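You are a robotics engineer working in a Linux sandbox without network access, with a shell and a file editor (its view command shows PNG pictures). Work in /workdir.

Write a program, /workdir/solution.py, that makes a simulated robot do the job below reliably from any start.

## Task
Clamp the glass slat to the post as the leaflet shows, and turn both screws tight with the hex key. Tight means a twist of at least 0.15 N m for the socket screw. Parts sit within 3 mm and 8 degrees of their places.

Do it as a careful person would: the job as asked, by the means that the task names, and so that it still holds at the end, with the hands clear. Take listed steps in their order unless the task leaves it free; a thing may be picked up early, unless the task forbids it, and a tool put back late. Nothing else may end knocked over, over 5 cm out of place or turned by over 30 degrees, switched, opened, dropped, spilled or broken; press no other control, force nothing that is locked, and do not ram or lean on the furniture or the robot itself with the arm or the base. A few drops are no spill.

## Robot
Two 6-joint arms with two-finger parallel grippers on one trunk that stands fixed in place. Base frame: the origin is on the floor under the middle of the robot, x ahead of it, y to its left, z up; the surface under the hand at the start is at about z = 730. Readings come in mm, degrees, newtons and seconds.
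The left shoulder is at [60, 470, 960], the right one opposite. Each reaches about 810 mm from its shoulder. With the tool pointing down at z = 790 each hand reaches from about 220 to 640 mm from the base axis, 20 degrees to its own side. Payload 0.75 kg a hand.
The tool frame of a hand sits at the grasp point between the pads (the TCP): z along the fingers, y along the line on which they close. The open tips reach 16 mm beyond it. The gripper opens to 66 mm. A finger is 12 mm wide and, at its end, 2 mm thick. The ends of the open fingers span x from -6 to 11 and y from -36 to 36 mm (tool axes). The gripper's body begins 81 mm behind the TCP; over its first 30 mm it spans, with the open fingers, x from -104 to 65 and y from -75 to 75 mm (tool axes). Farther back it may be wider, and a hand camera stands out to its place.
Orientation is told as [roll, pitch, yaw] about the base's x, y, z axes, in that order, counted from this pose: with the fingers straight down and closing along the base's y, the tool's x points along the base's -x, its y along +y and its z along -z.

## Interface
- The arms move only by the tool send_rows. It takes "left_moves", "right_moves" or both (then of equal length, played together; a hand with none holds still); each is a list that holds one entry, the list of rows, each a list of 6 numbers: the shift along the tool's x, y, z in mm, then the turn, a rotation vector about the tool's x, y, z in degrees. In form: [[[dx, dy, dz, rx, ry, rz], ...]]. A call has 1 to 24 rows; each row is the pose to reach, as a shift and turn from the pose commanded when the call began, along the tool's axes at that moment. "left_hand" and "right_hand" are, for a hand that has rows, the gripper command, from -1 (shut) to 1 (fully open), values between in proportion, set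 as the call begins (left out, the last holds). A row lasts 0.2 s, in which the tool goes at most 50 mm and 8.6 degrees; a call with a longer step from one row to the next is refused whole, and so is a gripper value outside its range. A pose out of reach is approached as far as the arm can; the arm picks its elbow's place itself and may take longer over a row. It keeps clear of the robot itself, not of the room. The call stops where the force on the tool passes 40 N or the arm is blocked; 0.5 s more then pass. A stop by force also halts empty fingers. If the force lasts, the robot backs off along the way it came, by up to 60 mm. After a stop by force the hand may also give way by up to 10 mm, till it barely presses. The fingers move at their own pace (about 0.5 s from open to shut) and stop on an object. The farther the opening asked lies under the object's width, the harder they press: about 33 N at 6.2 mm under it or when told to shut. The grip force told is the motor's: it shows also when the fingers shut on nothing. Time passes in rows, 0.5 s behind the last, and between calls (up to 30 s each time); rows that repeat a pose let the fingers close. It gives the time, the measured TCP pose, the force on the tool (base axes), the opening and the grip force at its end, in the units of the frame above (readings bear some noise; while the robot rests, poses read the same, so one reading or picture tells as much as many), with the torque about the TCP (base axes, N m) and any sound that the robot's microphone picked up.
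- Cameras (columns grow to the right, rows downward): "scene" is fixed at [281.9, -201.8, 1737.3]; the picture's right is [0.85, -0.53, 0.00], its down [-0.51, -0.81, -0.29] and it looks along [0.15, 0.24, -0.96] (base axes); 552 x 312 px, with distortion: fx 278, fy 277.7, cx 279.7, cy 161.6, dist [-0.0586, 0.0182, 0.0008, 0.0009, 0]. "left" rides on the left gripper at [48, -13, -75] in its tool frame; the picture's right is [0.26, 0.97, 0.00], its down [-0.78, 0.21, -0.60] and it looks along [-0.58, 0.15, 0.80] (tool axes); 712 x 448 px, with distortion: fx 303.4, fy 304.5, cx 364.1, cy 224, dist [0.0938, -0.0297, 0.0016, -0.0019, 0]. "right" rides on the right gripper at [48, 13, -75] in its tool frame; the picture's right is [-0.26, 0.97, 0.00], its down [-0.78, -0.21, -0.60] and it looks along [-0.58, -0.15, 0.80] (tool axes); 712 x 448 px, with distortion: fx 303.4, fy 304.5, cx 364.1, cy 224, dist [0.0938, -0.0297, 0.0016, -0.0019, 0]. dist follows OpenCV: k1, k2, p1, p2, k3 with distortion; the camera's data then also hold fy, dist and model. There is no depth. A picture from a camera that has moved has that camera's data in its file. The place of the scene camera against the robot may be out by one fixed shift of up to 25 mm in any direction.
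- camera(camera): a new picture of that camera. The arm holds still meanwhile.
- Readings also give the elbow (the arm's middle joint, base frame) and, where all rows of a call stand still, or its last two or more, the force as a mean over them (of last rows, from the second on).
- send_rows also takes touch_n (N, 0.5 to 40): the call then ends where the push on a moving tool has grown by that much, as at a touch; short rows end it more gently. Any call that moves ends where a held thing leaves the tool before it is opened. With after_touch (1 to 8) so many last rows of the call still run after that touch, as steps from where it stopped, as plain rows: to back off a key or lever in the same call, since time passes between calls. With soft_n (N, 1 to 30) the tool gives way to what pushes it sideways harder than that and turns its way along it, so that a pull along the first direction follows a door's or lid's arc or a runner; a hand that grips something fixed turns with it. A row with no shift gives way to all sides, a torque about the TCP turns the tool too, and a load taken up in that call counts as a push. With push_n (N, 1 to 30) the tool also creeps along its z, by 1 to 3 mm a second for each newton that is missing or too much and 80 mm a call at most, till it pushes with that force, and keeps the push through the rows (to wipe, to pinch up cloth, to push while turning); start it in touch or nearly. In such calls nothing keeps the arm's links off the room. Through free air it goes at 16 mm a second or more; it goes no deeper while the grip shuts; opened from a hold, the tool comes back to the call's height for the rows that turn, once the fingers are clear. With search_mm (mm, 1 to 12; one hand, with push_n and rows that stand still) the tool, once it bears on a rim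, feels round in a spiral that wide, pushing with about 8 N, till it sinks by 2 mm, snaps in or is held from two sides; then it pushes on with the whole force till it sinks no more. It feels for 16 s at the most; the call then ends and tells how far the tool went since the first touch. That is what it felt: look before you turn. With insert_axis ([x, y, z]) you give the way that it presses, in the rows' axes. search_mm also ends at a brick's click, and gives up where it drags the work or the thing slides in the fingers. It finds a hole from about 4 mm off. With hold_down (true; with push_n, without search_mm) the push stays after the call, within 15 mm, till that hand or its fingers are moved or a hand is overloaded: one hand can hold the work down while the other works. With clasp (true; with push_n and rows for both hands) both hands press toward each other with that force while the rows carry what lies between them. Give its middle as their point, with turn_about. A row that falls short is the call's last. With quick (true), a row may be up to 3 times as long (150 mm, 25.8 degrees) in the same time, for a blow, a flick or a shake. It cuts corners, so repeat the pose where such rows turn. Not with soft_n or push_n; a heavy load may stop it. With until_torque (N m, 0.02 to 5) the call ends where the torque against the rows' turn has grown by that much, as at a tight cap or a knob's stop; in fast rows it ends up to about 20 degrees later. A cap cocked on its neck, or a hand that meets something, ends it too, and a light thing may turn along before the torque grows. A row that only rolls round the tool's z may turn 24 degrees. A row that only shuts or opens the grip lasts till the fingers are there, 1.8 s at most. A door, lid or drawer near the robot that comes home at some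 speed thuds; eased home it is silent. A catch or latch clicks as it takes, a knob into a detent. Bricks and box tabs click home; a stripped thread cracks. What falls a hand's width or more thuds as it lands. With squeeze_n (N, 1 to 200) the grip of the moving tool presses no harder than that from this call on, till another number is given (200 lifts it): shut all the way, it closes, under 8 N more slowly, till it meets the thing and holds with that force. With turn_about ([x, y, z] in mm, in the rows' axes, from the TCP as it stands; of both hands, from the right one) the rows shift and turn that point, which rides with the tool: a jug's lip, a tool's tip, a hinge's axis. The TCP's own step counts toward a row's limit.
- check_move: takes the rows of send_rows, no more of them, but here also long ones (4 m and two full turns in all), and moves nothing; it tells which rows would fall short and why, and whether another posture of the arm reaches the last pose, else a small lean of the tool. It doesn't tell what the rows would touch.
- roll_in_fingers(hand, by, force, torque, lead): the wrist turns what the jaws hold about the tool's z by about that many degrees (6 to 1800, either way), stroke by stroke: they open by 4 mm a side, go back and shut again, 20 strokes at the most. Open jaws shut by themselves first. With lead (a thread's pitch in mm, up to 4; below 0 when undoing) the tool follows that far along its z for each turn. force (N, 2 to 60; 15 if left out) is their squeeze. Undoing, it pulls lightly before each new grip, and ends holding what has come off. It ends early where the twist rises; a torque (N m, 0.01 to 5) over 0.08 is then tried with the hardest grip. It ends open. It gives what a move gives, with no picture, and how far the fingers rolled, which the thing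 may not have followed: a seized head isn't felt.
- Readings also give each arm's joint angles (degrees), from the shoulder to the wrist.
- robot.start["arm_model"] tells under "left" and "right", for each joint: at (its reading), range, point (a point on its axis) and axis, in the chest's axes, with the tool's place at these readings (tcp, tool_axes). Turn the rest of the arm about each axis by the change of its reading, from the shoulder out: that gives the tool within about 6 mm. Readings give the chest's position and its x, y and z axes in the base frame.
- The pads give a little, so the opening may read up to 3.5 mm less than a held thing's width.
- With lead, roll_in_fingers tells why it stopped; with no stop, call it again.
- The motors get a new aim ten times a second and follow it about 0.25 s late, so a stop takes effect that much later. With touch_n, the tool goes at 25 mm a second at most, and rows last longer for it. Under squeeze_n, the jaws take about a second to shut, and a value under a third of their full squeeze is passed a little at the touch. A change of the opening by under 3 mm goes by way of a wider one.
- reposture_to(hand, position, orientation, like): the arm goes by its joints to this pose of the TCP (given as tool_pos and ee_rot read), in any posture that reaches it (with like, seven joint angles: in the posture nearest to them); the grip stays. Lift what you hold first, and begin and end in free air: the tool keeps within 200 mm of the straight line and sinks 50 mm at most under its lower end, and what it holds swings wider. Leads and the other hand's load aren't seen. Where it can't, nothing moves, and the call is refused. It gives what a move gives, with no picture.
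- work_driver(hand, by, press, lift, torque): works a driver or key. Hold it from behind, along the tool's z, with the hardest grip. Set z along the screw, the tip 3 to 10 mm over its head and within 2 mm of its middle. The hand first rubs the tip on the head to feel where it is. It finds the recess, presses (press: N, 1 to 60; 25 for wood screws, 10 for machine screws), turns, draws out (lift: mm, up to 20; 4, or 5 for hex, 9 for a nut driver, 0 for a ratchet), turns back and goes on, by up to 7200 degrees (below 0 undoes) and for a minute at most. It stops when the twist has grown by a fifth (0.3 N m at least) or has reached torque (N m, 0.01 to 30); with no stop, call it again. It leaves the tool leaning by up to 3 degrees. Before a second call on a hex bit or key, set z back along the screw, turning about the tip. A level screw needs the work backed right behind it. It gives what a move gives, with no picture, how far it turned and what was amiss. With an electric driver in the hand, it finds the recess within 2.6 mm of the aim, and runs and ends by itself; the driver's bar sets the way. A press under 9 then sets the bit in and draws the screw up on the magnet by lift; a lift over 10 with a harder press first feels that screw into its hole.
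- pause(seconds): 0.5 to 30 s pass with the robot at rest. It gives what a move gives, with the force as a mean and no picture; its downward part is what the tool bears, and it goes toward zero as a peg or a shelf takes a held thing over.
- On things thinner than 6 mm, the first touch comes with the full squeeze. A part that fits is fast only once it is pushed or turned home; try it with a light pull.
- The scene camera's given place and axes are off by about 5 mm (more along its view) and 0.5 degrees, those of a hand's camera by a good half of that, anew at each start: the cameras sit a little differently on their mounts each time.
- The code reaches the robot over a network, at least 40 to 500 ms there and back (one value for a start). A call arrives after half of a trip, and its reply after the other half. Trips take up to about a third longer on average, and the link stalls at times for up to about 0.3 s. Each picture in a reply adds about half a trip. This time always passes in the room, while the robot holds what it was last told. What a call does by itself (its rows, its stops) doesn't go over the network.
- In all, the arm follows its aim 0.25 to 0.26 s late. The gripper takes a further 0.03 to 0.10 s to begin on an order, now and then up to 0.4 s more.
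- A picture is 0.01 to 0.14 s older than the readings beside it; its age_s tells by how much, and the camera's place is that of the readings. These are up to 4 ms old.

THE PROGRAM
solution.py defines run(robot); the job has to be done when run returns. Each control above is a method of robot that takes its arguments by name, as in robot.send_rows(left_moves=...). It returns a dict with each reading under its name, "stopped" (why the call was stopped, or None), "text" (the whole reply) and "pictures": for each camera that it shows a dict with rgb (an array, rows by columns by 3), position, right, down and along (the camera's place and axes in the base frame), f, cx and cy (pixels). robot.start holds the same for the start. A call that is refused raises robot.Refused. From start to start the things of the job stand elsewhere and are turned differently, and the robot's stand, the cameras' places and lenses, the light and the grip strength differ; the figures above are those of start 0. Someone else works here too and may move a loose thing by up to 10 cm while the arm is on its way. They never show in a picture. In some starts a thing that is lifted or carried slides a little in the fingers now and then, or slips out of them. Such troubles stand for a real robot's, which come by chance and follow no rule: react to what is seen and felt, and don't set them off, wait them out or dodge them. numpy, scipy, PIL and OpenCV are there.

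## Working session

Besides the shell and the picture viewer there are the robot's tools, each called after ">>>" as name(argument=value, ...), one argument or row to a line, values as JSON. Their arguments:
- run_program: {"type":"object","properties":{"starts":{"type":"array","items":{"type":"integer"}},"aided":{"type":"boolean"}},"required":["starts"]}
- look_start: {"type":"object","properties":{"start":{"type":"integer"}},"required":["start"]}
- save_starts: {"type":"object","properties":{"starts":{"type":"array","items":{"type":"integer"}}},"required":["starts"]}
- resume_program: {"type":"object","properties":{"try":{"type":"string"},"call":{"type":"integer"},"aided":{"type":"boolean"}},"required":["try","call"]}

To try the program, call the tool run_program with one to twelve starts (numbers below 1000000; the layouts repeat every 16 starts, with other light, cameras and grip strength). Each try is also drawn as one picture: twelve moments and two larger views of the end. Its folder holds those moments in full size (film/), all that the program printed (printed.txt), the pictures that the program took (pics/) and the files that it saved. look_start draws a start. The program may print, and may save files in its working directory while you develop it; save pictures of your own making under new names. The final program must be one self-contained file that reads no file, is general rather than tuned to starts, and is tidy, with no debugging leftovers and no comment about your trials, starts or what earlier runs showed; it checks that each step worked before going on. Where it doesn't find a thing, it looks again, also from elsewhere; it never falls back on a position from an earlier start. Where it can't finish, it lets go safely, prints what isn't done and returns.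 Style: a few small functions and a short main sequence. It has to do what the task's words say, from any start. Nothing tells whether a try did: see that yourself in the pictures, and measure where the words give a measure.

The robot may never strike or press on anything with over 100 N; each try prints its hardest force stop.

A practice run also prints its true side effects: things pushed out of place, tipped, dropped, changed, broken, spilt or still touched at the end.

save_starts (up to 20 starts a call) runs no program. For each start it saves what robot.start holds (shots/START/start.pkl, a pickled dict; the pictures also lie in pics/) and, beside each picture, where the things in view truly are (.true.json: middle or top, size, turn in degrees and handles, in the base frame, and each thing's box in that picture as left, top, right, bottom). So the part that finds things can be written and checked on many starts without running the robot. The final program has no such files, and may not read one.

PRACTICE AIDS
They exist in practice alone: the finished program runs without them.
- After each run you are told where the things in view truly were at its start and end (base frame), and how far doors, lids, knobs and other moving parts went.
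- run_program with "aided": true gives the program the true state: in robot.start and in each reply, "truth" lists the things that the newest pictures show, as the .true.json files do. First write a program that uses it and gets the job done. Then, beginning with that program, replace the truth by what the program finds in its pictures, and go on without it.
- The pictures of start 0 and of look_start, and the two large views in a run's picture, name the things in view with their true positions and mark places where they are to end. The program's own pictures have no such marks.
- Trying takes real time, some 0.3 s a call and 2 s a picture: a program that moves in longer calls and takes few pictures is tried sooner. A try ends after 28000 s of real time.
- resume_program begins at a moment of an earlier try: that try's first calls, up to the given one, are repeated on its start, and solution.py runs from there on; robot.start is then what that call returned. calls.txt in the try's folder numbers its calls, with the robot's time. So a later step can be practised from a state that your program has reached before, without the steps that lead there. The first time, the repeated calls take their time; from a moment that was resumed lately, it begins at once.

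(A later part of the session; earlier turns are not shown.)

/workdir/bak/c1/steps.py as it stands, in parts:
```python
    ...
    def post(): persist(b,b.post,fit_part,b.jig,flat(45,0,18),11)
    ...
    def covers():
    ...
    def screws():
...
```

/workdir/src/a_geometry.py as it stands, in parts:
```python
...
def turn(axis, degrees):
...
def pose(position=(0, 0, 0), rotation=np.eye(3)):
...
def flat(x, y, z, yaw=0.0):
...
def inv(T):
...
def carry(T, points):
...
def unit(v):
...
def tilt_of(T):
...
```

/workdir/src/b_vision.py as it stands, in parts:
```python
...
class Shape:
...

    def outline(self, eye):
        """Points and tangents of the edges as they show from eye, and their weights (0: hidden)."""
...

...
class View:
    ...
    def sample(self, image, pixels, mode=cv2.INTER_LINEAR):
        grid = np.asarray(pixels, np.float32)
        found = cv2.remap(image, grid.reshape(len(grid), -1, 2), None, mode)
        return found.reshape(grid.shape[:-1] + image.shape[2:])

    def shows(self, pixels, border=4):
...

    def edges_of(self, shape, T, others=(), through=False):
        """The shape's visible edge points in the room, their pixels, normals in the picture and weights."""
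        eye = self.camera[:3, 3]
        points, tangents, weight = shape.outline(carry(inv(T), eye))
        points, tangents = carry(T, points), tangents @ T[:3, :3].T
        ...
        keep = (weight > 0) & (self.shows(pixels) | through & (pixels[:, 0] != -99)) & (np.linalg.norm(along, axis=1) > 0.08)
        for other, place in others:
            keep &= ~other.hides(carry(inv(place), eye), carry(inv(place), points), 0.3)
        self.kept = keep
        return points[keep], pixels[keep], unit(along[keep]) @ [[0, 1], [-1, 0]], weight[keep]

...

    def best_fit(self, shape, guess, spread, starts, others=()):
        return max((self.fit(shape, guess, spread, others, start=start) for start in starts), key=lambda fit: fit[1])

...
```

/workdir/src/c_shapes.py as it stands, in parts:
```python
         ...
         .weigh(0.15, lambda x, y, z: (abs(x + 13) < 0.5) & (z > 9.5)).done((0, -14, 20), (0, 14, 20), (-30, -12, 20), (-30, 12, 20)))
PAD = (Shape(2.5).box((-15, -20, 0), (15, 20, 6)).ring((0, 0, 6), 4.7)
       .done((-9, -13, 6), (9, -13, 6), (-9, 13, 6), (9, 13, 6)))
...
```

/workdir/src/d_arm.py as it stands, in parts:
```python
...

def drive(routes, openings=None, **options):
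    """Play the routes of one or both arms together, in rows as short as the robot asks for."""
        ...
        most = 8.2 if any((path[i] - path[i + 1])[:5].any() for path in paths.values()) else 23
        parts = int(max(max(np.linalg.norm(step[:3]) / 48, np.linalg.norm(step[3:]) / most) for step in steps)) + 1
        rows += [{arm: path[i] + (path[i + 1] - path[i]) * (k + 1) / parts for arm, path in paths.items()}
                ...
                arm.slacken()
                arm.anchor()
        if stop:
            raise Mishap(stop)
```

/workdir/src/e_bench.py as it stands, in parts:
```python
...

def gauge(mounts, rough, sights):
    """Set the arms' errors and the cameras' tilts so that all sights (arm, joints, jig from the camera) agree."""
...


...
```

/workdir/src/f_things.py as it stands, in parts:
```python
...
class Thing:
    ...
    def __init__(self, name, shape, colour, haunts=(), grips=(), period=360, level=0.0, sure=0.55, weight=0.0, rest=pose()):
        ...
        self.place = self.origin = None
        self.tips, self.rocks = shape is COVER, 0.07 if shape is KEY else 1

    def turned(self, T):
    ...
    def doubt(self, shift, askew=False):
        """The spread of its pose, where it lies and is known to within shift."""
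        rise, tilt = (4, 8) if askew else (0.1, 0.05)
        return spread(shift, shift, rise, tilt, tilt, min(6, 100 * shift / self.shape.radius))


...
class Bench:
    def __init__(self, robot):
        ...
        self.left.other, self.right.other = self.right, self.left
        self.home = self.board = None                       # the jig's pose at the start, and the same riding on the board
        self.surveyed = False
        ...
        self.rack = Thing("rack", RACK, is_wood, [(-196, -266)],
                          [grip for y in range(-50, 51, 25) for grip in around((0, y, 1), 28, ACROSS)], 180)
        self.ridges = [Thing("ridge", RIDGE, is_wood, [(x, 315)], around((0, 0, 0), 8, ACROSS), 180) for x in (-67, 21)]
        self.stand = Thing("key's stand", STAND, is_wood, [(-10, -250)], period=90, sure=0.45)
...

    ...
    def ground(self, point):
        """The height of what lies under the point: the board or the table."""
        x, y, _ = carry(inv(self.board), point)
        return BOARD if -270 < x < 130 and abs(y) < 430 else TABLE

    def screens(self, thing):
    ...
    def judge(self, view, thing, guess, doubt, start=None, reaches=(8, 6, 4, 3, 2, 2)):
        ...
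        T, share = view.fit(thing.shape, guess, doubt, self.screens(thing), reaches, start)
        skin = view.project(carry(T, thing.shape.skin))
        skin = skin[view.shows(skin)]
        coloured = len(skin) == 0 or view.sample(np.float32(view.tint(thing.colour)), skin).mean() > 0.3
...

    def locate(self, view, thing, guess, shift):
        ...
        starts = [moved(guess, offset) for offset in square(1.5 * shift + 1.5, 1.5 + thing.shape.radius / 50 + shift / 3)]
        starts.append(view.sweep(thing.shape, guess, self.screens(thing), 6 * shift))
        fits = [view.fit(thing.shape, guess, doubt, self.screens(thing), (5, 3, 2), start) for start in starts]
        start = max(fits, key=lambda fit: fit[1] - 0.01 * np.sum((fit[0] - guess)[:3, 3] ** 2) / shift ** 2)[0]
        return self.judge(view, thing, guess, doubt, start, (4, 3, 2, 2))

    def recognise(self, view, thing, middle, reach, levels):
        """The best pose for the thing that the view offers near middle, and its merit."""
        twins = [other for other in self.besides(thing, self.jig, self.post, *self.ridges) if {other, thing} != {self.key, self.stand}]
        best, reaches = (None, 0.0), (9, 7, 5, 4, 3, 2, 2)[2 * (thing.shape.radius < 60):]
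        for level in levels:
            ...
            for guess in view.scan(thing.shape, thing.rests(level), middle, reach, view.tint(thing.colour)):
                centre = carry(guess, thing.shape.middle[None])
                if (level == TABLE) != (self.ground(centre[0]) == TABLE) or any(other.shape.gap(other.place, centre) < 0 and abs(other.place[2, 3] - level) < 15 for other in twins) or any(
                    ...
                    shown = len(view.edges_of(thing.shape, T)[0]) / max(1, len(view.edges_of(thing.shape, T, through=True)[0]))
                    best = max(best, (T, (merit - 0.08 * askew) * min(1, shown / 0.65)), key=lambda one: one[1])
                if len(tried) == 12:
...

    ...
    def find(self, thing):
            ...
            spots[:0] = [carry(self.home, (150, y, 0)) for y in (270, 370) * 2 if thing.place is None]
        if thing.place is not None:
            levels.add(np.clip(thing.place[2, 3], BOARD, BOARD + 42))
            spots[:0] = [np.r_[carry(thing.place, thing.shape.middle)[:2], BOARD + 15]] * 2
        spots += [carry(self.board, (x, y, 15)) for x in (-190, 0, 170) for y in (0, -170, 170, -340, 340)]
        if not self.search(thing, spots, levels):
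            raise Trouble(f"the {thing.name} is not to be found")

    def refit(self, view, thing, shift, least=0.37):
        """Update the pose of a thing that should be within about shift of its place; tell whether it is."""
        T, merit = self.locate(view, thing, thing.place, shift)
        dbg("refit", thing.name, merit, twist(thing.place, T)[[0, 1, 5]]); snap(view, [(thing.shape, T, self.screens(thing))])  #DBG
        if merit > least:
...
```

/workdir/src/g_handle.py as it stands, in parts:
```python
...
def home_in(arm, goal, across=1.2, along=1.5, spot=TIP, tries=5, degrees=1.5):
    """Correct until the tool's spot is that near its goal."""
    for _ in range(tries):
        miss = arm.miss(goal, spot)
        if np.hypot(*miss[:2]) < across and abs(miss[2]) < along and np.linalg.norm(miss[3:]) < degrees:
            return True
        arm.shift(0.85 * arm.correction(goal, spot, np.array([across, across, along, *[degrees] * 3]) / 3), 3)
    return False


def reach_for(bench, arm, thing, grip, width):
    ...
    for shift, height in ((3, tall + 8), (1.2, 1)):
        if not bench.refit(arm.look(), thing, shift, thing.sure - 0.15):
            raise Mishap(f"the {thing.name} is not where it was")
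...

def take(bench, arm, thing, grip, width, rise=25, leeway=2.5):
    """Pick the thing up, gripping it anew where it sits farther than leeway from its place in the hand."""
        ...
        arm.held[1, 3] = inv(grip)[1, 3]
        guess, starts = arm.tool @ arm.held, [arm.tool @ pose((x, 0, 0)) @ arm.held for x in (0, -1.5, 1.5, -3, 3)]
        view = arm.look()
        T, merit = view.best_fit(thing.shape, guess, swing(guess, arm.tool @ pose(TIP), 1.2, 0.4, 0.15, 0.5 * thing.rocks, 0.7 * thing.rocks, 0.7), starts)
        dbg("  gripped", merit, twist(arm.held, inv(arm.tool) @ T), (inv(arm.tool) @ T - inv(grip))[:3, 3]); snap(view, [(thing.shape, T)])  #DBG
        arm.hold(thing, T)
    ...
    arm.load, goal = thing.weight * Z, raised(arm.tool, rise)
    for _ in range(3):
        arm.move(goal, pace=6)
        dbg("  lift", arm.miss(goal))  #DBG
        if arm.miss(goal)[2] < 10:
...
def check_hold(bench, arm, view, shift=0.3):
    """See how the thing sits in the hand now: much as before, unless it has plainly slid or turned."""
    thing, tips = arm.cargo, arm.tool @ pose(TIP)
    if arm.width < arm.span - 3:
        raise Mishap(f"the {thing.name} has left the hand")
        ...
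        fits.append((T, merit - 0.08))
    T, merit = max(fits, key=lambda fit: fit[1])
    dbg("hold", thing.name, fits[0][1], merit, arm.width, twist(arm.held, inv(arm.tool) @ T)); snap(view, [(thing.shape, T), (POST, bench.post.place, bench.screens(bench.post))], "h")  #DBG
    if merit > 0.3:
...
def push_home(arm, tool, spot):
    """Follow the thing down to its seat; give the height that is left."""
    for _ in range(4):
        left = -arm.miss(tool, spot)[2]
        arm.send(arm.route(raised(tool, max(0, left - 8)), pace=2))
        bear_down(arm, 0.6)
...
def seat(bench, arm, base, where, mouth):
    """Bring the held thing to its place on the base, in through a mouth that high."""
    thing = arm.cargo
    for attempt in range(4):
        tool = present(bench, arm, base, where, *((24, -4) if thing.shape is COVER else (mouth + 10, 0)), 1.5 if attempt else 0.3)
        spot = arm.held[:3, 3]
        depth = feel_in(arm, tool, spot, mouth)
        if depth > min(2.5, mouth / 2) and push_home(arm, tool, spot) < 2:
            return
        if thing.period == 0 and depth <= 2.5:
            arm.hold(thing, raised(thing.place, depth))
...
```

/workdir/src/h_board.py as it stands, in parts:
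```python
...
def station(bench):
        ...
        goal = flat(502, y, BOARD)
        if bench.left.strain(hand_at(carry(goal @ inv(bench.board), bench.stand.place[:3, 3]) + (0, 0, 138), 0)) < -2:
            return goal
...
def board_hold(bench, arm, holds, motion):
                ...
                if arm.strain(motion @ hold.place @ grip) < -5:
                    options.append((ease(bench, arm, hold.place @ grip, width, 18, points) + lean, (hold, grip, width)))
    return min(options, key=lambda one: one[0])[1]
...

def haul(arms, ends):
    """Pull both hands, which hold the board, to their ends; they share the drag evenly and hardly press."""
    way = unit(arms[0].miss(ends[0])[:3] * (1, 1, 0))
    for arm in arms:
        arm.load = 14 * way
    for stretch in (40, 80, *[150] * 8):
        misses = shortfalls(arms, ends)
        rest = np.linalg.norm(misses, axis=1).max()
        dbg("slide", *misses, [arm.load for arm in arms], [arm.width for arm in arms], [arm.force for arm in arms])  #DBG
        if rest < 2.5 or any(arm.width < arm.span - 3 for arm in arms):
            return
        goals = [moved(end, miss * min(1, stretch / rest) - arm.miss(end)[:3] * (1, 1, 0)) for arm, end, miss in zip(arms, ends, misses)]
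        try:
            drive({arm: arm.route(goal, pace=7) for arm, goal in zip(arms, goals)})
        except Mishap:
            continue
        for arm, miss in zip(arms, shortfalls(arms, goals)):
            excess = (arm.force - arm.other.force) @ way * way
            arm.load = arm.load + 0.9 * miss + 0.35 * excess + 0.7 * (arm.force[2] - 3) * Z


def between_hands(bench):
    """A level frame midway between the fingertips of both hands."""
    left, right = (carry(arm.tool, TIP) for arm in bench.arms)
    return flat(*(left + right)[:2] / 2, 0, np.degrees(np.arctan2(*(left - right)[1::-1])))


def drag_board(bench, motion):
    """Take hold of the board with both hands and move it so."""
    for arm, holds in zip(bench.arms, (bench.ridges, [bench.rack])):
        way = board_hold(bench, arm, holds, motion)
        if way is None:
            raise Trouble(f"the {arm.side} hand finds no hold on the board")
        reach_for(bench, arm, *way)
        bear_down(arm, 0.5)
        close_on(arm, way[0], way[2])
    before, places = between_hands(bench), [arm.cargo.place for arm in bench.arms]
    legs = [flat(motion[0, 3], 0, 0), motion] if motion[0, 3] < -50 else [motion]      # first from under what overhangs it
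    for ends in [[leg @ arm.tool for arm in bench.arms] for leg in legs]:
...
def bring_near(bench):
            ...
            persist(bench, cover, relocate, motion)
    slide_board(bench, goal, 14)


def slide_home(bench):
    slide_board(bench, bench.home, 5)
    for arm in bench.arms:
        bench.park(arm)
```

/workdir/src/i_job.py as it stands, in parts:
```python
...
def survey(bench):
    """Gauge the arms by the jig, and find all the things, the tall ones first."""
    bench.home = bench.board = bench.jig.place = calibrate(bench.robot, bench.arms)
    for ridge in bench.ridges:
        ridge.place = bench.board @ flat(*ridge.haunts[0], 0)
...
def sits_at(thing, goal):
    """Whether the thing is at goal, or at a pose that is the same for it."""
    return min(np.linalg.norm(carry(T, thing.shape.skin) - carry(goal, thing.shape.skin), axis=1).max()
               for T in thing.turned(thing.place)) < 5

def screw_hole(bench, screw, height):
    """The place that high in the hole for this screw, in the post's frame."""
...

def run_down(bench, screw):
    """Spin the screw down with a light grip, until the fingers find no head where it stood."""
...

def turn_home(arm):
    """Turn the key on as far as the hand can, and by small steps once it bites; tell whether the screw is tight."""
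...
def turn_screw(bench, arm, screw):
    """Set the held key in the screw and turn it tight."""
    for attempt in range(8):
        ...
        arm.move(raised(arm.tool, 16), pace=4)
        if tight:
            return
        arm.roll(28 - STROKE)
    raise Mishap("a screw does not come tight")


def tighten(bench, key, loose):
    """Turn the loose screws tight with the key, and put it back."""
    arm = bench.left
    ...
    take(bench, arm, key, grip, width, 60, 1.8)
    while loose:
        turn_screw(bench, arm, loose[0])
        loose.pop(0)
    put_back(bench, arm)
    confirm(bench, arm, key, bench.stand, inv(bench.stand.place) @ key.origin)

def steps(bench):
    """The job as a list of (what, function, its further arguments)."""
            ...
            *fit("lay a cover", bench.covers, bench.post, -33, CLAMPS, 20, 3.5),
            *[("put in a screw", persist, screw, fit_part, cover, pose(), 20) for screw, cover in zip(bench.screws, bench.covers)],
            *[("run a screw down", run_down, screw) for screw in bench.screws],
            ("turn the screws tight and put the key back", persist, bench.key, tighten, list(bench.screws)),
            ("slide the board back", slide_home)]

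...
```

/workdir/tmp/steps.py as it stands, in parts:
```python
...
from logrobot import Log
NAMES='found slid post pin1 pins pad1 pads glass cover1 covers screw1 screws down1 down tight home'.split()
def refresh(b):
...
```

```bash
cd /workdir; cat > tmp/inhand.py <<'E'
from views import *
import re
np.set_printoptions(suppress=True,precision=1,linewidth=200)
run=int(sys.argv[1])
for s in sys.argv[2:]:
    L=open('/workdir/runs/%03d_start%s/dbg.txt'%(run,s)).read(); want={}
    for m in re.finditer(r'\[(\d+)\] hold cover ([\d.]+) ([\d.]+)',L): want[int(m[1])]=max(float(m[2]),float(m[3]))
    out=[]
    for n,b,a,v,tr in views(run,s,'%03d_start%s/state_*_found'%(run,s),want):
        t=min((t for t in tr if 'cover' in t['name']),key=lambda t:np.linalg.norm(np.array(t['centre'])-carry(a.tool,TIP)))
        tips=a.tool@pose(TIP)
        g=flat(*carry(a.tool,TIP),t['yaw']+90)@pose((8,0,-7)); 
        h=inv(a.tool)@g; g=flat(*carry(a.tool,TIP),0)@pose((0,0,0),turn(Z,np.degrees(np.arctan2(a.tool[1,1],a.tool[0,1]))-90))@pose((8,0,-7))
        t0=time.time()
        starts=[tips@pose((x,0,z),turn(Y,p))@inv(tips)@g for x in(-3,0,3) for z in(-4,0,4) for p in (-6,0,6)]
        fits=[v.fit(COVER,g,swing(g,tips,2,.4,2.5,.5,4,.7),reaches=(12,9,6,4,3,2,2),start=st) for st in starts]
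        T,m=max(fits,key=lambda f:f[1]); c=carry(T,(-16.5,0,10))
        out.append(f"{n}: {want[n]:.2f}->{m:.2f} n{sum(f[1]>m-.03 for f in fits)} tilt {tilt_of(T):.1f}/{t['tilt']} dz {c[2]-t['centre'][2]:.1f} dx {c[0]-t['centre'][0]:.1f}")
    print(s,*out,sep='\n  ',flush=True)
E
(python3 tmp/inhand.py 40 1 4 > tmp/o1.txt 2>&1 &  python3 tmp/inhand.py 40 6 9 15 > tmp/o2.txt 2>&1; wait); cat tmp/o1.txt tmp/o2.txt
```

```text
1
  333: 0.55->0.76 n23 tilt 3.3/2 dz -0.8 dx 2.9
  335: 0.70->0.73 n20 tilt 0.8/2 dz -1.1 dx 1.9
  364: 0.48->0.77 n2 tilt 1.2/1 dz -0.5 dx 0.4
  366: 0.63->0.78 n10 tilt 1.9/2 dz -0.2 dx 1.0
4
  351: 0.57->0.70 n1 tilt 2.3/0 dz 0.0 dx 2.4
  353: 0.65->0.69 n3 tilt 2.1/4 dz 1.4 dx 0.7
  361: 0.41->0.59 n2 tilt 10.5/11 dz 3.8 dx 1.7
  388: 0.71->0.75 n10 tilt 1.4/2 dz -0.1 dx 1.7
  390: 0.74->0.77 n2 tilt 0.8/2 dz -0.1 dx 2.8
  418: 0.57->0.74 n9 tilt 1.0/2 dz 1.8 dx 1.5
  420: 0.58->0.74 n10 tilt 0.4/2 dz 2.1 dx 1.7
6
  483: 0.49->0.69 n2 tilt 5.5/5 dz 0.1 dx -2.0
  485: 0.55->0.66 n2 tilt 5.2/5 dz 0.5 dx -1.1
  510: 0.61->0.26 n15 tilt 0.4/8 dz 2.4 dx -3.7
  537: 0.67->0.71 n4 tilt 0.7/1 dz -0.1 dx -2.0
  539: 0.67->0.72 n4 tilt 1.2/2 dz -0.3 dx -1.5
9
  348: 0.58->0.61 n9 tilt 1.2/3 dz 0.6 dx -1.4
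  350: 0.58->0.64 n11 tilt 0.7/2 dz 1.0 dx -1.0
  415: 0.55->0.66 n12 tilt 0.7/5 dz -0.1 dx -1.3
  417: 0.60->0.65 n21 tilt 1.3/4 dz -0.7 dx -1.7
15
  421: 0.39->0.46 n5 tilt 0.6/1 dz -1.7 dx 4.2
  423: 0.49->0.29 n3 tilt 4.4/1 dz -3.3 dx 10.9
  463: 0.52->0.67 n15 tilt 2.0/2 dz -1.9 dx -13.0
  465: 0.62->0.69 n9 tilt 1.9/1 dz -2.5 dx -13.2
```

```bash
cd /workdir; python3 tmp/lg.py 40 9 386 394 left cover | cut -c1-260; python3 - <<'E'
import sys,glob; sys.path[:0]=['tmp','src']
from logrobot import readlog
for s in (1,3,4,6,9,12,15):
    prev=None; out=[]
    for n,name,k,o in readlog('runs/040_start%d/log.pk'%s):
        if name!='send_rows': continue
        cur=(o['left_width'],o['left_grasp_force'])
        if prev and 'left_hand' not in k and prev[1]>12 and (abs(cur[1]-prev[1])>6 or abs(cur[0]-prev[0])>1.2): out.append((n,prev,cur))
        prev=cur
    print(s,*[f'{n}:{a[0]},{a[1]}->{b[0]},{b[1]};' for n,a,b in out])
E
```

```text
386 3 [0. 0. 0. 0. 0. 0.] | [713.4 243.3 758. ] [  0.1 -33.7 -27.8] F [-7.7  2.1  2.9] w 44.0 10.6 
387 3 [0. 0. 0. 0. 0. 0.] | [713.4 243.1 758. ] [ -0.1 -33.8 -27.8] F [-12.4   4.4   2.1] w 43.4 28.9 
388 cam ('clamp cover', [497.0, 267.0, 790.0], -91.0, 0) ('clamp cover', [729.0, 237.0, 739.0], 61.0, 7)
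389 5 [-40.8  -0.2 -47.8  -0.2  -2.7   0.4] | [714.9 242.2 789. ] [ -0.1 -34.2 -28. ] F [16.9 -5.3 -6.2] w 43.4 28.7 
390 6 [-49.9   0.4 -67.6  -0.2  -1.1   0.1] | [715.7 242.9 866.4] [  0.  -34.7 -27.7] F [ 1.6 -0.4 -5.3] w 43.4 28.4 
391 20 [ 339.9 -191.2 -122.6   54.2    4.5   75. ] | [537.6 236.6 868.4] [  1.1 -23.5 -72.8] F [-7.   2.3  1.1] w 0.2 23.8 stopped in row 10 (left hand):
392 2 [ 2.1 -0.5  3.3  0.3  0.3 -0.1] | [538.9 236.3 865.8] [  1.  -23.3 -72.8] F [-8.9  3.   0.6] w 0.2 23.2 
393 3 [0. 0. 0. 0. 0. 0.] | [538.9 236.2 865.8] [  0.9 -23.3 -72.8] F [ 0.1  0.2 -0.1] w 25.9 0.1 
394 13 [-38.7   4.4 -82.4  -2.4  -2.2   0.8] | [541.2 235.6 932.5] [  1.7 -24.2 -72.8] F [ 1.  -1.3 -4.6] w 25.9 0.0 
1 416:11.9,25.8->12.6,0.3;
3
4 127:7.8,26.0->7.8,33.2;
6 127:7.7,16.7->7.9,26.9; 129:8.0,27.1->0.0,21.4; 250:8.3,13.9->7.9,26.9;
9 391:43.4,28.4->0.2,23.8;
12
15
```

```bash
cd /workdir; cat > tmp/ed.py <<'E'
def sub(f,a,b):
    s=open('/workdir/src/'+f).read(); assert s.count(a)==1,(f,a,s.count(a)); open('/workdir/src/'+f,'w').write(s.replace(a,b))
def span(f,a,b,new):
    s=open('/workdir/src/'+f).read(); assert s.count(a)==1,(f,a,s.count(a)); i=s.index(a); j=s.index(b,i+1) if b else len(s); open('/workdir/src/'+f,'w').write(s[:i]+new+s[j:])
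E
python3 - <<'E'
import sys; sys.path.insert(0,'tmp')
from ed import *
# arm
sub('d_arm.py','def drive(routes, openings=None, **options):','def drive(routes, openings=None, pace=48, **options):')
sub('d_arm.py','np.linalg.norm(step[:3]) / 48,','np.linalg.norm(step[:3]) / pace,')
# shapes
sub('c_shapes.py','.box((-15, -20, 0), (15, 20, 6)).ring((0, 0, 6), 4.7)','.box((-14.82, -19.82, 0.1), (14.82, 19.82, 5.9)).ring((0, 0, 5.9), 4.8)')
sub('b_vision.py','''    def outline(self, eye):''','''    def holds(self, T, point):
        """Whether the point is inside the shape at T."""
        point = carry(inv(T), point)
        return any((low < point).all() and (point < high).all() for low, high in self.blocks)

    def outline(self, eye):''')
sub('b_vision.py','''    def best_fit(self, shape, guess, spread, starts, others=()):
        return max((self.fit(shape, guess, spread, others, start=start)''','''    def best_fit(self, shape, guess, spread, starts, others=(), reaches=(8, 6, 4, 3, 2, 2)):
        return max((self.fit(shape, guess, spread, others, reaches, start)''')
# calibration
span('e_bench.py','def gauge(',None,'''class Gauge:
    """Sights of the jig (arm, joints, the jig from the camera, which of its poses), and the arms' errors that they tell."""

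    FAR = [(-20, 30, *stance) for stance in ((10, 10, 330), (45, 0, 290), (85, 5, 300), (55, 25, 260), (-20, 15, 280),
                                             (25, -10, 250), (70, 15, 330), (0, 25, 300), (35, 10, 350))]
    NEAR = [(-20, 0, 10, 0, 290), (-170, 0, 5, 0, 280), (-130, 90, 40, 0, 250), (40, -40, -30, 0, 250), (0, -40, 85, 0, 260),
            (0, 0, -120, 0, 280), (-130, -70, -25, 0, 260), (30, 50, 30, 0, 270)]

    def __init__(self, arms):
        self.mounts, self.jigs, self.sights = {arm: arm.mount for arm in arms}, [], []

    def solve(self):
        """Set the arms' errors, the cameras' tilts and the jig's poses so that all sights agree."""
        usual = np.r_[[0.6, 0.4, 0.5, 2.5, 2.5, 2.5, 4, 4, 4, 0.25, 0.25, 0.15] * 2, [50, 50, 5] * len(self.jigs)]
        values, arms, rough = 0 * usual, list(self.mounts), self.jigs
        for turn_number in range(8):
            for arm, own in zip(arms, values[:24].reshape(2, 12)):
                arm.error, arm.mount = own[:9], pose(TIP, turn(own[9:], 1)) @ pose(-TIP) @ self.mounts[arm]
            self.jigs = [moved(T, (x, y, 0, 0, 0, yaw)) for T, (x, y, yaw) in zip(rough, values[24:].reshape(-1, 3))]
            slopes, misses = [np.diag(1 / usual)], [-values / usual]
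            for arm, q, seen, which in self.sights:
                tool, jig, slope, first = arm.place(q), self.jigs[which], np.zeros((6, len(usual))), 12 * arms.index(arm)
                tilts = np.c_[np.radians(np.cross(tool[:3, :3].T, jig[:3, 3] - carry(tool, TIP))), tool[:3, :3].T].T
                slope[:, first:first + 12] = np.c_[arm.slopes(q, jig[:3, 3]), np.eye(6)[:, :3], tilts]
                slope[:, 24 + 3 * which:27 + 3 * which] = -np.eye(6)[:, [0, 1, 5]]
                miss, noise = twist(tool @ arm.mount @ seen, jig), np.repeat([0.3, 0.1], 3)
                noise = noise * (1 + (turn_number > 2) * (miss / noise / 2) ** 2) ** 0.25
                slopes.append(slope / noise[:, None])
                misses.append(miss / noise)
            values = values + np.linalg.lstsq(np.vstack(slopes), np.concatenate(misses), rcond=None)[0]

    def look_round(self, arm, stances):
        """Look at the jig from the stances (x, y, yaw, lean, distance); tell how many sights that gave."""
        known = 0
        for x, y, yaw, lean, distance in stances:
            stand = vantage(arm, carry(self.jigs[-1], (x, y * arm.sign, 18)), distance, -yaw * arm.sign, lean)
            if stand is None or known >= 6:
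                continue
            arm.move(stand)
            view = arm.look()
            seen, found = sight_jig(view, self.jigs[-1], *((5, 1.5) if known else (10, 4)))
            if found < 0.62 and not self.sights and rough_jig(view) is not None:
                self.jigs[-1] = rough_jig(view)
                seen, found = sight_jig(view, self.jigs[-1], 10, 4)
            dbg(arm.side, found, twist(self.jigs[-1], seen))  #DBG
            if found > 0.62:
                self.sights.append((arm, arm.q, inv(view.camera) @ seen, len(self.jigs) - 1))
                self.solve()
                known += 1
        return known


def calibrate(robot, arms):
    """Find the jig, and gauge both arms by it."""
    drive({arm: arm.route(moved(arm.tool, (0, 0, max(0, 1000 - arm.tool[2, 3]))), parking(arm)) for arm in arms})
    gauge, jig = Gauge(arms), rough_jig(View(robot.camera(camera="scene")["pictures"]["scene"]))
    if jig is None:
        raise Trouble("the jig is not to be seen")
    gauge.jigs.append(jig)
    for arm in arms:
        if gauge.look_round(arm, Gauge.FAR) < 4:
            raise Trouble(f"the {arm.side} camera cannot make out the jig")
        arm.move(parking(arm))
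    return gauge
''')
# things
sub('f_things.py','''        self.tips, self.rocks = shape is COVER, 0.07 if shape is KEY else 1
''','''        self.tips = shape is COVER                          # it may lie askew
        self.rocks = {KEY: 0.07, COVER: 4}.get(shape, 1)    # how well the hand's camera tells its tilt in the hand
        self.rise = 2.5 if shape in (PAD, COVER) else 0.12  # the same for its height
''')
sub('f_things.py','if askew else (0.1, 0.05)','if askew else (self.rise, 0.05)')
sub('f_things.py','''around((0, 0, 0), 8, ACROSS), 180) for x in (-67, 21)]''','''around((0, 0, 0), 36) + around((0, 0, 0), 8, ACROSS), 180)
                       for x in (-67, 21)]''')
sub('f_things.py','around((0, y, 1), 28, ACROSS)','around((0, y, 2.5), 28, ACROSS)')
sub('f_things.py','''        self.home = self.board = None                       # the jig's pose at the start, and the same riding on the board''','''        self.gauge = None
        self.home = self.board = None                       # the jig's pose at the start, and the same riding on the board''')
sub('f_things.py','''        """The height of what lies under the point: the board or the table."""
        x, y, _ = carry(inv(self.board), point)
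        return BOARD if -270 < x < 130 and abs(y) < 430 else TABLE
''','''        """The height of what lies under the point: the board, the table or the floor."""
        (x, y, _), (ahead, aside, _) = (carry(inv(frame), point) for frame in (self.board, self.home))
        return BOARD if -270 < x < 130 and abs(y) < 430 else TABLE if ahead > -270 and aside < 610 else 0

    def vacant(self, thing, T):
        """Whether the thing could be at T, for all that is known of the others."""
        middle = carry(T, thing.shape.middle)
        for other in self.besides(thing, *self.ridges):
            if other in (self.jig, self.post):
                if other.shape.holds(other.place, middle - 1.5 * Z):
                    return False
            elif other.shape is thing.shape or max(T[2, 3], other.place[2, 3]) < BOARD + 15:
                if other.shape.gap(other.place, middle[None]) < 0 and {other, thing} != {self.key, self.stand}:
                    return False
        return True
''')
sub('f_things.py','''        skin = view.project(carry(T, thing.shape.skin))
''','''        skin = carry(T, thing.shape.skin)
        skin = view.project(skin[view.open_to(skin, self.screens(thing))])
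''')
sub('b_vision.py','''        for other, place in others:
            keep &= ~other.hides(carry(inv(place), eye), carry(inv(place), points), 0.3)
        self.kept = keep
''','''        keep &= self.open_to(points, others)
''')
sub('b_vision.py','''    def edges_of(self''','''    def open_to(self, points, others):
        """Which of the points none of the others (shape, pose) hides."""
        free = np.ones(len(points), bool)
        for other, place in others:
            free &= ~other.hides(carry(inv(place), self.camera[:3, 3]), carry(inv(place), points), 0.3)
        return free

    def edges_of(self''')
sub('b_vision.py','''        eye = self.camera[:3, 3]
        points, tangents, weight = shape.outline(carry(inv(T), eye))''','''        points, tangents, weight = shape.outline(carry(inv(T), self.camera[:3, 3]))''')
sub('b_vision.py','''        grid = np.asarray(pixels, np.float32)
''','''        grid = np.asarray(pixels, np.float32)
        if len(grid) == 0:
            return np.zeros(0)
''')
sub('f_things.py','''        starts.append(view.sweep(thing.shape, guess, self.screens(thing), 6 * shift))
''','''        starts.append(view.sweep(thing.shape, guess, self.screens(thing), 6 * shift))
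        ray = unit(carry(guess, thing.shape.middle) - view.camera[:3, 3])
        starts += [moved(starts[-1], depth * ray) for depth in (-9, -4.5, 4.5, 9) if thing.rise > 1]
''')
sub('f_things.py','''np.sum((fit[0] - guess)[:3, 3] ** 2) / shift ** 2''','''np.sum((fit[0] - guess)[:2, 3] ** 2) / shift ** 2''')
span('f_things.py','        twins = [other','        best, reaches','')
span('f_things.py','                centre = carry(guess','                    continue','''                if max(TABLE, min(level, BOARD)) != self.ground(carry(guess, thing.shape.middle)) or not self.vacant(thing, guess) or any(
                        np.linalg.norm(carry(guess, thing.shape.skin) - carry(T, thing.shape.skin), axis=1).max() < 9 for T in tried):
''')
sub('f_things.py','max(TABLE, min(level, BOARD)) !=','min(level, BOARD) !=')
sub('f_things.py','''                    best = max(best, (T, (merit - 0.08 * askew) * min(1, shown / 0.65)), key''','''                    merit -= 0.08 * askew + 0.02 * max(0, abs(T[2, 3] - guess[2, 3]) - 4)
                    best = max(best, (T, merit * min(1, shown / 0.65)), key''')
sub('f_things.py','''        if thing.place is not None:
            levels.add(np.clip(thing.place[2, 3], BOARD, BOARD + 42))
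            spots[:0] = [np.r_[carry(thing.place, thing.shape.middle)[:2], BOARD + 15]] * 2
''','''        if thing.place is not None:
            middle = carry(thing.place, thing.shape.middle)
            if self.refit(self.behold(middle, 150 + thing.shape.radius, 1), thing, 3, max(0.4, thing.sure - 0.22)):
                return
            levels |= {level for level in (BOARD + 28, BOARD + 42, BOARD + 58) if self.post.shape.gap(self.post.place, middle[None]) < 30}
            spots[:0] = [np.r_[middle[:2], BOARD + 15]] * 2
''')
sub('f_things.py','''        T, merit = self.locate(view, thing, thing.place, shift)
''','''        if view is None:
            return False
        T, merit = self.locate(view, thing, thing.place, shift)
''')
sub('f_things.py','twist(thing.place, T)[[0, 1, 5]]); snap','twist(thing.place, T)[[0, 1, 2, 5]]); snap')
# handling
sub('g_handle.py','thing, shift, thing.sure - 0.15)','thing, shift, max(0.33, thing.sure - 0.2))')
sub('g_handle.py','''def take(bench''','''def sight_held(arm, view, shift, shifts, slides, slack=0.0):
    """Fit the held thing from starts that far along the fingers' width, and slid that far out of them."""
    thing, tips = arm.cargo, arm.tool @ pose(TIP)
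    free, fits = thing.rise > 1, []
    doubt = shift, 0.3, max(thing.rise, slack), 0.4 * min(1, thing.rocks), max(0.7, 2 * slack / (1 + free)) * thing.rocks, 0.6
    for slid in slides:
        guess = raised(thing.place, -slid)
        starts = [tips @ pose((x, 0, z), turn(Y, pitch)) @ inv(tips) @ guess for x in shifts
                  for z in (0, -3.5, 3.5)[:1 + 2 * free] for pitch in (0, -6, 6)[:1 + 2 * thing.tips]]
        fits.append(view.best_fit(thing.shape, guess, swing(guess, tips, *doubt), starts, (), (12, 8, 6, 4, 3, 2, 2)[not free:]))
    return max(fits, key=lambda fit: fit[1])


def take(bench''')
span('g_handle.py','        guess, starts = arm.tool @ arm.held','        dbg("  gripped"','''        thing.place, view = arm.tool @ arm.held, arm.look()
        T, merit = sight_held(arm, view, 1.2, (0, -1.5, 1.5, -3, 3), [0])
''')
span('g_handle.py','    thing, tips = arm.cargo, arm.tool @ pose(TIP)\n    if arm.width','    T, merit = max(fits, key=lambda fit: fit[1])\n    dbg("hold"','''    thing = arm.cargo
    if arm.width < arm.span - 3:
        raise Mishap(f"the {thing.name} has left the hand")
    T, merit = sight_held(arm, view, shift, [0], range(0, 25, 8 if thing.rise > 1 else 4), 2)
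    fits = [sight_held(arm, view, shift, (0, -2, 2)[:1 + 2 * (thing.rise > 1)], [0]), (T, merit - 0.08)]
''')
sub('g_handle.py','''        spot = arm.held[:3, 3]
        depth = feel_in(arm, tool, spot, mouth)
        if depth > min(2.5, mouth / 2) and push_home(arm, tool, spot) < 2:''','''        spot = arm.held[:3, 3]
        if thing.shape is COVER:                            # down beside the post's tube first
            arm.move(moved(tool, base.place[:3, :3] @ (-5, 0, 10)), pace=4)
        depth = feel_in(arm, tool, spot, mouth)
        if depth > min(2.5, mouth / 2) and push_home(arm, tool, spot) < np.clip(0.4 * mouth, 2, 5):''')
sub('g_handle.py','(24, -4) if','(24, -5) if')
sub('g_handle.py','''    for _ in range(tries):
        miss = arm.miss(goal, spot)
        if np.hypot(*miss[:2]) < across and abs(miss[2]) < along and np.linalg.norm(miss[3:]) < degrees:
            return True
        arm.shift(0.85 * arm.correction(goal, spot, np.array([across, across, along, *[degrees] * 3]) / 3), 3)
    return False
''','''    for attempt in range(tries + 3):
        miss = arm.miss(goal, spot)
        worst = max(np.hypot(*miss[:2]) / across, abs(miss[2]) / along, np.linalg.norm(miss[3:]) / degrees)
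        if worst < 1 or attempt >= tries and np.hypot(*miss[:2]) < 2 * across:
            return
        arm.shift(0.85 * arm.correction(goal, spot, np.array([across, across, along, *[degrees] * 3]) / 3), 3)
''')
# board
sub('h_board.py','0)) < -2:','0)) < -12:')
sub('h_board.py','+ lean, (hold, grip, width)))','+ lean - width / 2, (hold, grip, width)))')
span('h_board.py','def haul(','def between_hands','''def haul(arms, ends):
    """Pull both hands, which hold the board, to their ends, too gently to tip the screws that stand on it."""
    way = unit(shortfalls(arms, ends).sum(0))
    arms[0].load, arms[1].load = 10 * way - 3 * Z, 13 * way
    for stretch in (30, 60, *[105] * 9):
        misses = shortfalls(arms, ends)
        rest = misses.mean(0) @ way
        dbg("slide", *misses, [arm.load for arm in arms], [arm.width for arm in arms], [arm.force for arm in arms])  #DBG
        if rest < 2 or any(arm.width < arm.span - 3 for arm in arms):
            return
        share = min(stretch, rest - 20) / rest if rest > 40 else 1
        goals = [moved(end, share * miss - arm.miss(end)[:3] * (1, 1, 0)) for arm, end, miss in zip(arms, ends, misses)]
        try:
            drive({arm: arm.route(goal, pace=5) for arm, goal in zip(arms, goals)}, pace=6)
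        except Mishap:
            continue
        excess = (0.6 * arms[0].force - 0.4 * arms[1].force) @ way * way       # of the left hand, on its low ridge
        for arm, miss, press in zip(arms, shortfalls(arms, goals), (5, 2)):
            arm.load = arm.load + 0.6 * miss + 0.7 * arm.sign * excess + 0.6 * (arm.force[2] - press) * Z


def legs(bench, motion):
    """The motion in stages: a short one gets a run-up, and the board first draws back from under a cover on its edge."""
    start, end = bench.jig.place[:3, 3], (motion @ bench.jig.place)[:3, 3]
    if np.linalg.norm(end - start) < 30:
        return [flat(0, 40 * np.sign(150 - end[1]), 0) @ motion, motion]
    if end[0] < start[0] - 30 and any(cover.place is None or carry(inv(bench.board) @ cover.place, cover.shape.middle)[0] > 122
                                      for cover in bench.covers):
        return [flat(end[0] - start[0], 0, 0), motion]
    return [motion]


''')
span('h_board.py','    legs = [flat(motion','        haul(','''    for ends in [[leg @ arm.tool for arm in bench.arms] for leg in legs(bench, motion)]:
''')
sub('h_board.py','''        bear_down(arm, 0.5)
''','''        arm.anchor()
        bear_down(arm, 0.5 * (arm is bench.left))
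''')
sub('h_board.py','''    slide_board(bench, goal, 14)
''','''    slide_board(bench, goal, 14)
    bench.gauge.jigs.append(bench.jig.place)
    bench.gauge.look_round(bench.left, Gauge.NEAR)
    dbg("regauged", twist(bench.jig.place, bench.gauge.jigs[-1]), twist(bench.home, bench.gauge.jigs[0]), bench.left.error)  #DBG
    bench.shift(bench.gauge.jigs[-1] @ inv(bench.jig.place))
    bench.home = bench.gauge.jigs[0]
''')
sub('h_board.py','slide_board(bench, bench.home, 5)','slide_board(bench, bench.home, 4)')
sub('h_board.py','for _ in range(4):\n        try:\n            drag','for _ in range(3):\n        try:\n            drag')
# job
sub('i_job.py','''    bench.home = bench.board = bench.jig.place = calibrate(bench.robot, bench.arms)
''','''    bench.gauge = calibrate(bench.robot, bench.arms)
    bench.home = bench.board = bench.jig.place = bench.gauge.jigs[0]
''')
span('i_job.py','    return min(np.linalg.norm(carry(T, thing.shape.skin)','def screw_hole','''    misses = [carry(T, thing.shape.skin) - carry(goal, thing.shape.skin) for T in thing.turned(thing.place)]
    return any(np.hypot(*miss[:, :2].T).max() < 6 and abs(miss[:, 2].mean()) < 2.5 for miss in misses)


''')
span('i_job.py','def run_down(','def turn_home','''def run_down(bench, screw, stir):
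    """Spin the screw most of the way down with a light grip; with stir, wiggle it first."""
    arm, spot = bench.left, TIP * (0.25, 0, 1)
    grip = hand_at((0, 0, 0), 0, spot=spot)
    where = wound_back(bench, arm, screw_hole(bench, screw, 43), inv(grip), STROKE) @ grip
    bench.travel(arm, raised(bench.post.place @ where, 35), opening=26)
    bench.refit(arm.look(), bench.post, 1)
    tool = bench.post.place @ where
    for stroke in range(4):
        if abs(arm.miss(tool, spot)[2]) > 5:
            arm.move(raised(tool, 14), pace=8)
            home_in(arm, raised(tool, 14), 1.5, 2, spot)
            arm.move(tool, pace=3)
        home_in(arm, tool, 1, 1.3, spot, 5, 3)
        arm.grip(0, squeeze_n=5)
        if stroke == 0 and arm.width < 8:
            raise Mishap("the screw is not in its hole")
        try:
            if stir and stroke < 2:
                wiggle(arm, tool, spot, 2.5)
            arm.roll(STROKE)
            dbg("  rolled", arm.miss(tool, spot)[:3], arm.width, arm.torque)  #DBG
            arm.grip(26)
        except Mishap:                                      # the fingers have slid off the head
            arm.move(raised(arm.tool, 16), pace=4, opening=26)
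        if stroke < 3:
            arm.roll(-STROKE)
    screw.place = bench.post.place @ screw_hole(bench, screw, 16.3)
    arm.move(raised(arm.tool, 40), pace=5)


def fit_screw(bench, screw, cover, stir=False):
    if not sits_at(screw, bench.post.place @ screw_hole(bench, screw, 16.3)):
        fit_part(bench, screw, cover, pose(), 20)
    run_down(bench, screw, stir)


''')
sub('i_job.py','''    """Set the held key in the screw and turn it tight."""''','''    """Set the held key in the screw and turn it, stroke by stroke; tell whether it has come tight."""''')
sub('i_job.py','''        if tight:
            return
        arm.roll(28 - STROKE)
    raise Mishap("a screw does not come tight")
''','''        if tight:
            return True
        arm.roll(28 - STROKE)
    return False
''')
sub('i_job.py','''    """Turn the loose screws tight with the key, and put it back."""''','''    """Turn the loose screws with the key, strike those off that come tight, and put it back."""''')
sub('i_job.py','''    while loose:
        turn_screw(bench, arm, loose[0])
        loose.pop(0)
''','''    for screw in list(loose):
        if turn_screw(bench, arm, screw):
            loose.remove(screw)
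''')
sub('i_job.py','''def steps(bench):''','''def tighten_all(bench):
    """Turn both screws tight; one that will not take is started anew by hand."""
    loose = list(bench.screws)
    for attempt in range(3):
        for screw in loose * (attempt > 0):
            persist(bench, screw, fit_screw, bench.covers[bench.screws.index(screw)], True)
        persist(bench, bench.key, tighten, loose)
        if not loose:
            return
    raise Trouble("a screw does not come tight")


def steps(bench):''')
span('i_job.py','            *[("put in a screw"','            ("slide the board back"','''            *[("put in a screw", persist, screw, fit_screw, cover) for screw, cover in zip(bench.screws, bench.covers)],
            ("turn the screws tight and put the key back", tighten_all),
''')
E
sed -i 's/screw1 screws down1 down tight/screw1 screws tight/' tmp/steps.py; grep -n "kept" src/*.py tmp/dev.py; cd src && python3 -c "
import sys; sys.path.insert(0,'../tmp'); import i_job"
```

```text
tmp/dev.py:73:            P,px,n,w=v.edges_of(S,T,oth); keep=v.kept
```

```bash
cd /workdir; wc -l src/*.py tmp/dev.py tmp/steps.py
```

```text
   61 src/a_geometry.py
  276 src/b_vision.py
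   93 src/c_shapes.py
  212 src/d_arm.py
   15 src/devtools.py
  101 src/e_bench.py
  242 src/f_things.py
  273 src/g_handle.py
  131 src/h_board.py
  214 src/i_job.py
   83 tmp/dev.py
   29 tmp/steps.py
 1730 total
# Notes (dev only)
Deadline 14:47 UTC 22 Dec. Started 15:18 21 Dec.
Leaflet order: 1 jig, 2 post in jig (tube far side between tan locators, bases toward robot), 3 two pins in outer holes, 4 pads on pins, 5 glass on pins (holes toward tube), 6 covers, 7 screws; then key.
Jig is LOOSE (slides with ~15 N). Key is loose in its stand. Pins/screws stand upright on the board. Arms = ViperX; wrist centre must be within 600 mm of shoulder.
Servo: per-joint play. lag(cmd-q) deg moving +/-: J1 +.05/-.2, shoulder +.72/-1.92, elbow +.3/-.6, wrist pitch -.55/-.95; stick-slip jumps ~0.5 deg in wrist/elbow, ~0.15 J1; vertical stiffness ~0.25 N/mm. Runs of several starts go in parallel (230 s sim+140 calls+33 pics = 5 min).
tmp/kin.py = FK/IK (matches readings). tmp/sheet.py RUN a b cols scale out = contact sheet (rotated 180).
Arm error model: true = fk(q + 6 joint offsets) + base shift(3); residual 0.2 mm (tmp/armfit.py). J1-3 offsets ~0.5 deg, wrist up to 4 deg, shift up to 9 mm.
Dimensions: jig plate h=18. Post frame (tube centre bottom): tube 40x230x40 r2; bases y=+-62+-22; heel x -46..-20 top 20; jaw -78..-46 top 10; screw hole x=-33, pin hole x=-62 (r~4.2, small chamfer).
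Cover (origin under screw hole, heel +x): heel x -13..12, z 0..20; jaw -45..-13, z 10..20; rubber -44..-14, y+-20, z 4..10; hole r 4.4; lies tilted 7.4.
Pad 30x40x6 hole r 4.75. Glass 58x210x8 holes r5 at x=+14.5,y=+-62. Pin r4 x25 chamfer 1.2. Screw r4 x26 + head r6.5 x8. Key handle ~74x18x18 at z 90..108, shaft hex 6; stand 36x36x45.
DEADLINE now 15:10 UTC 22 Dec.
Lag model (deg): -a*lever/100 + (b + c*lever/100)*sign; a=[0,.3,.13,.68,.27,0] b=[.18,.11,.53,.16,.3,.24] c=[0,.22,0..]. Landing scatter 0.5 mm (vertical moves) to 1.3 mm. Force reading = contact + sign-of-motion friction (radial +-8 N), z is clean.
```

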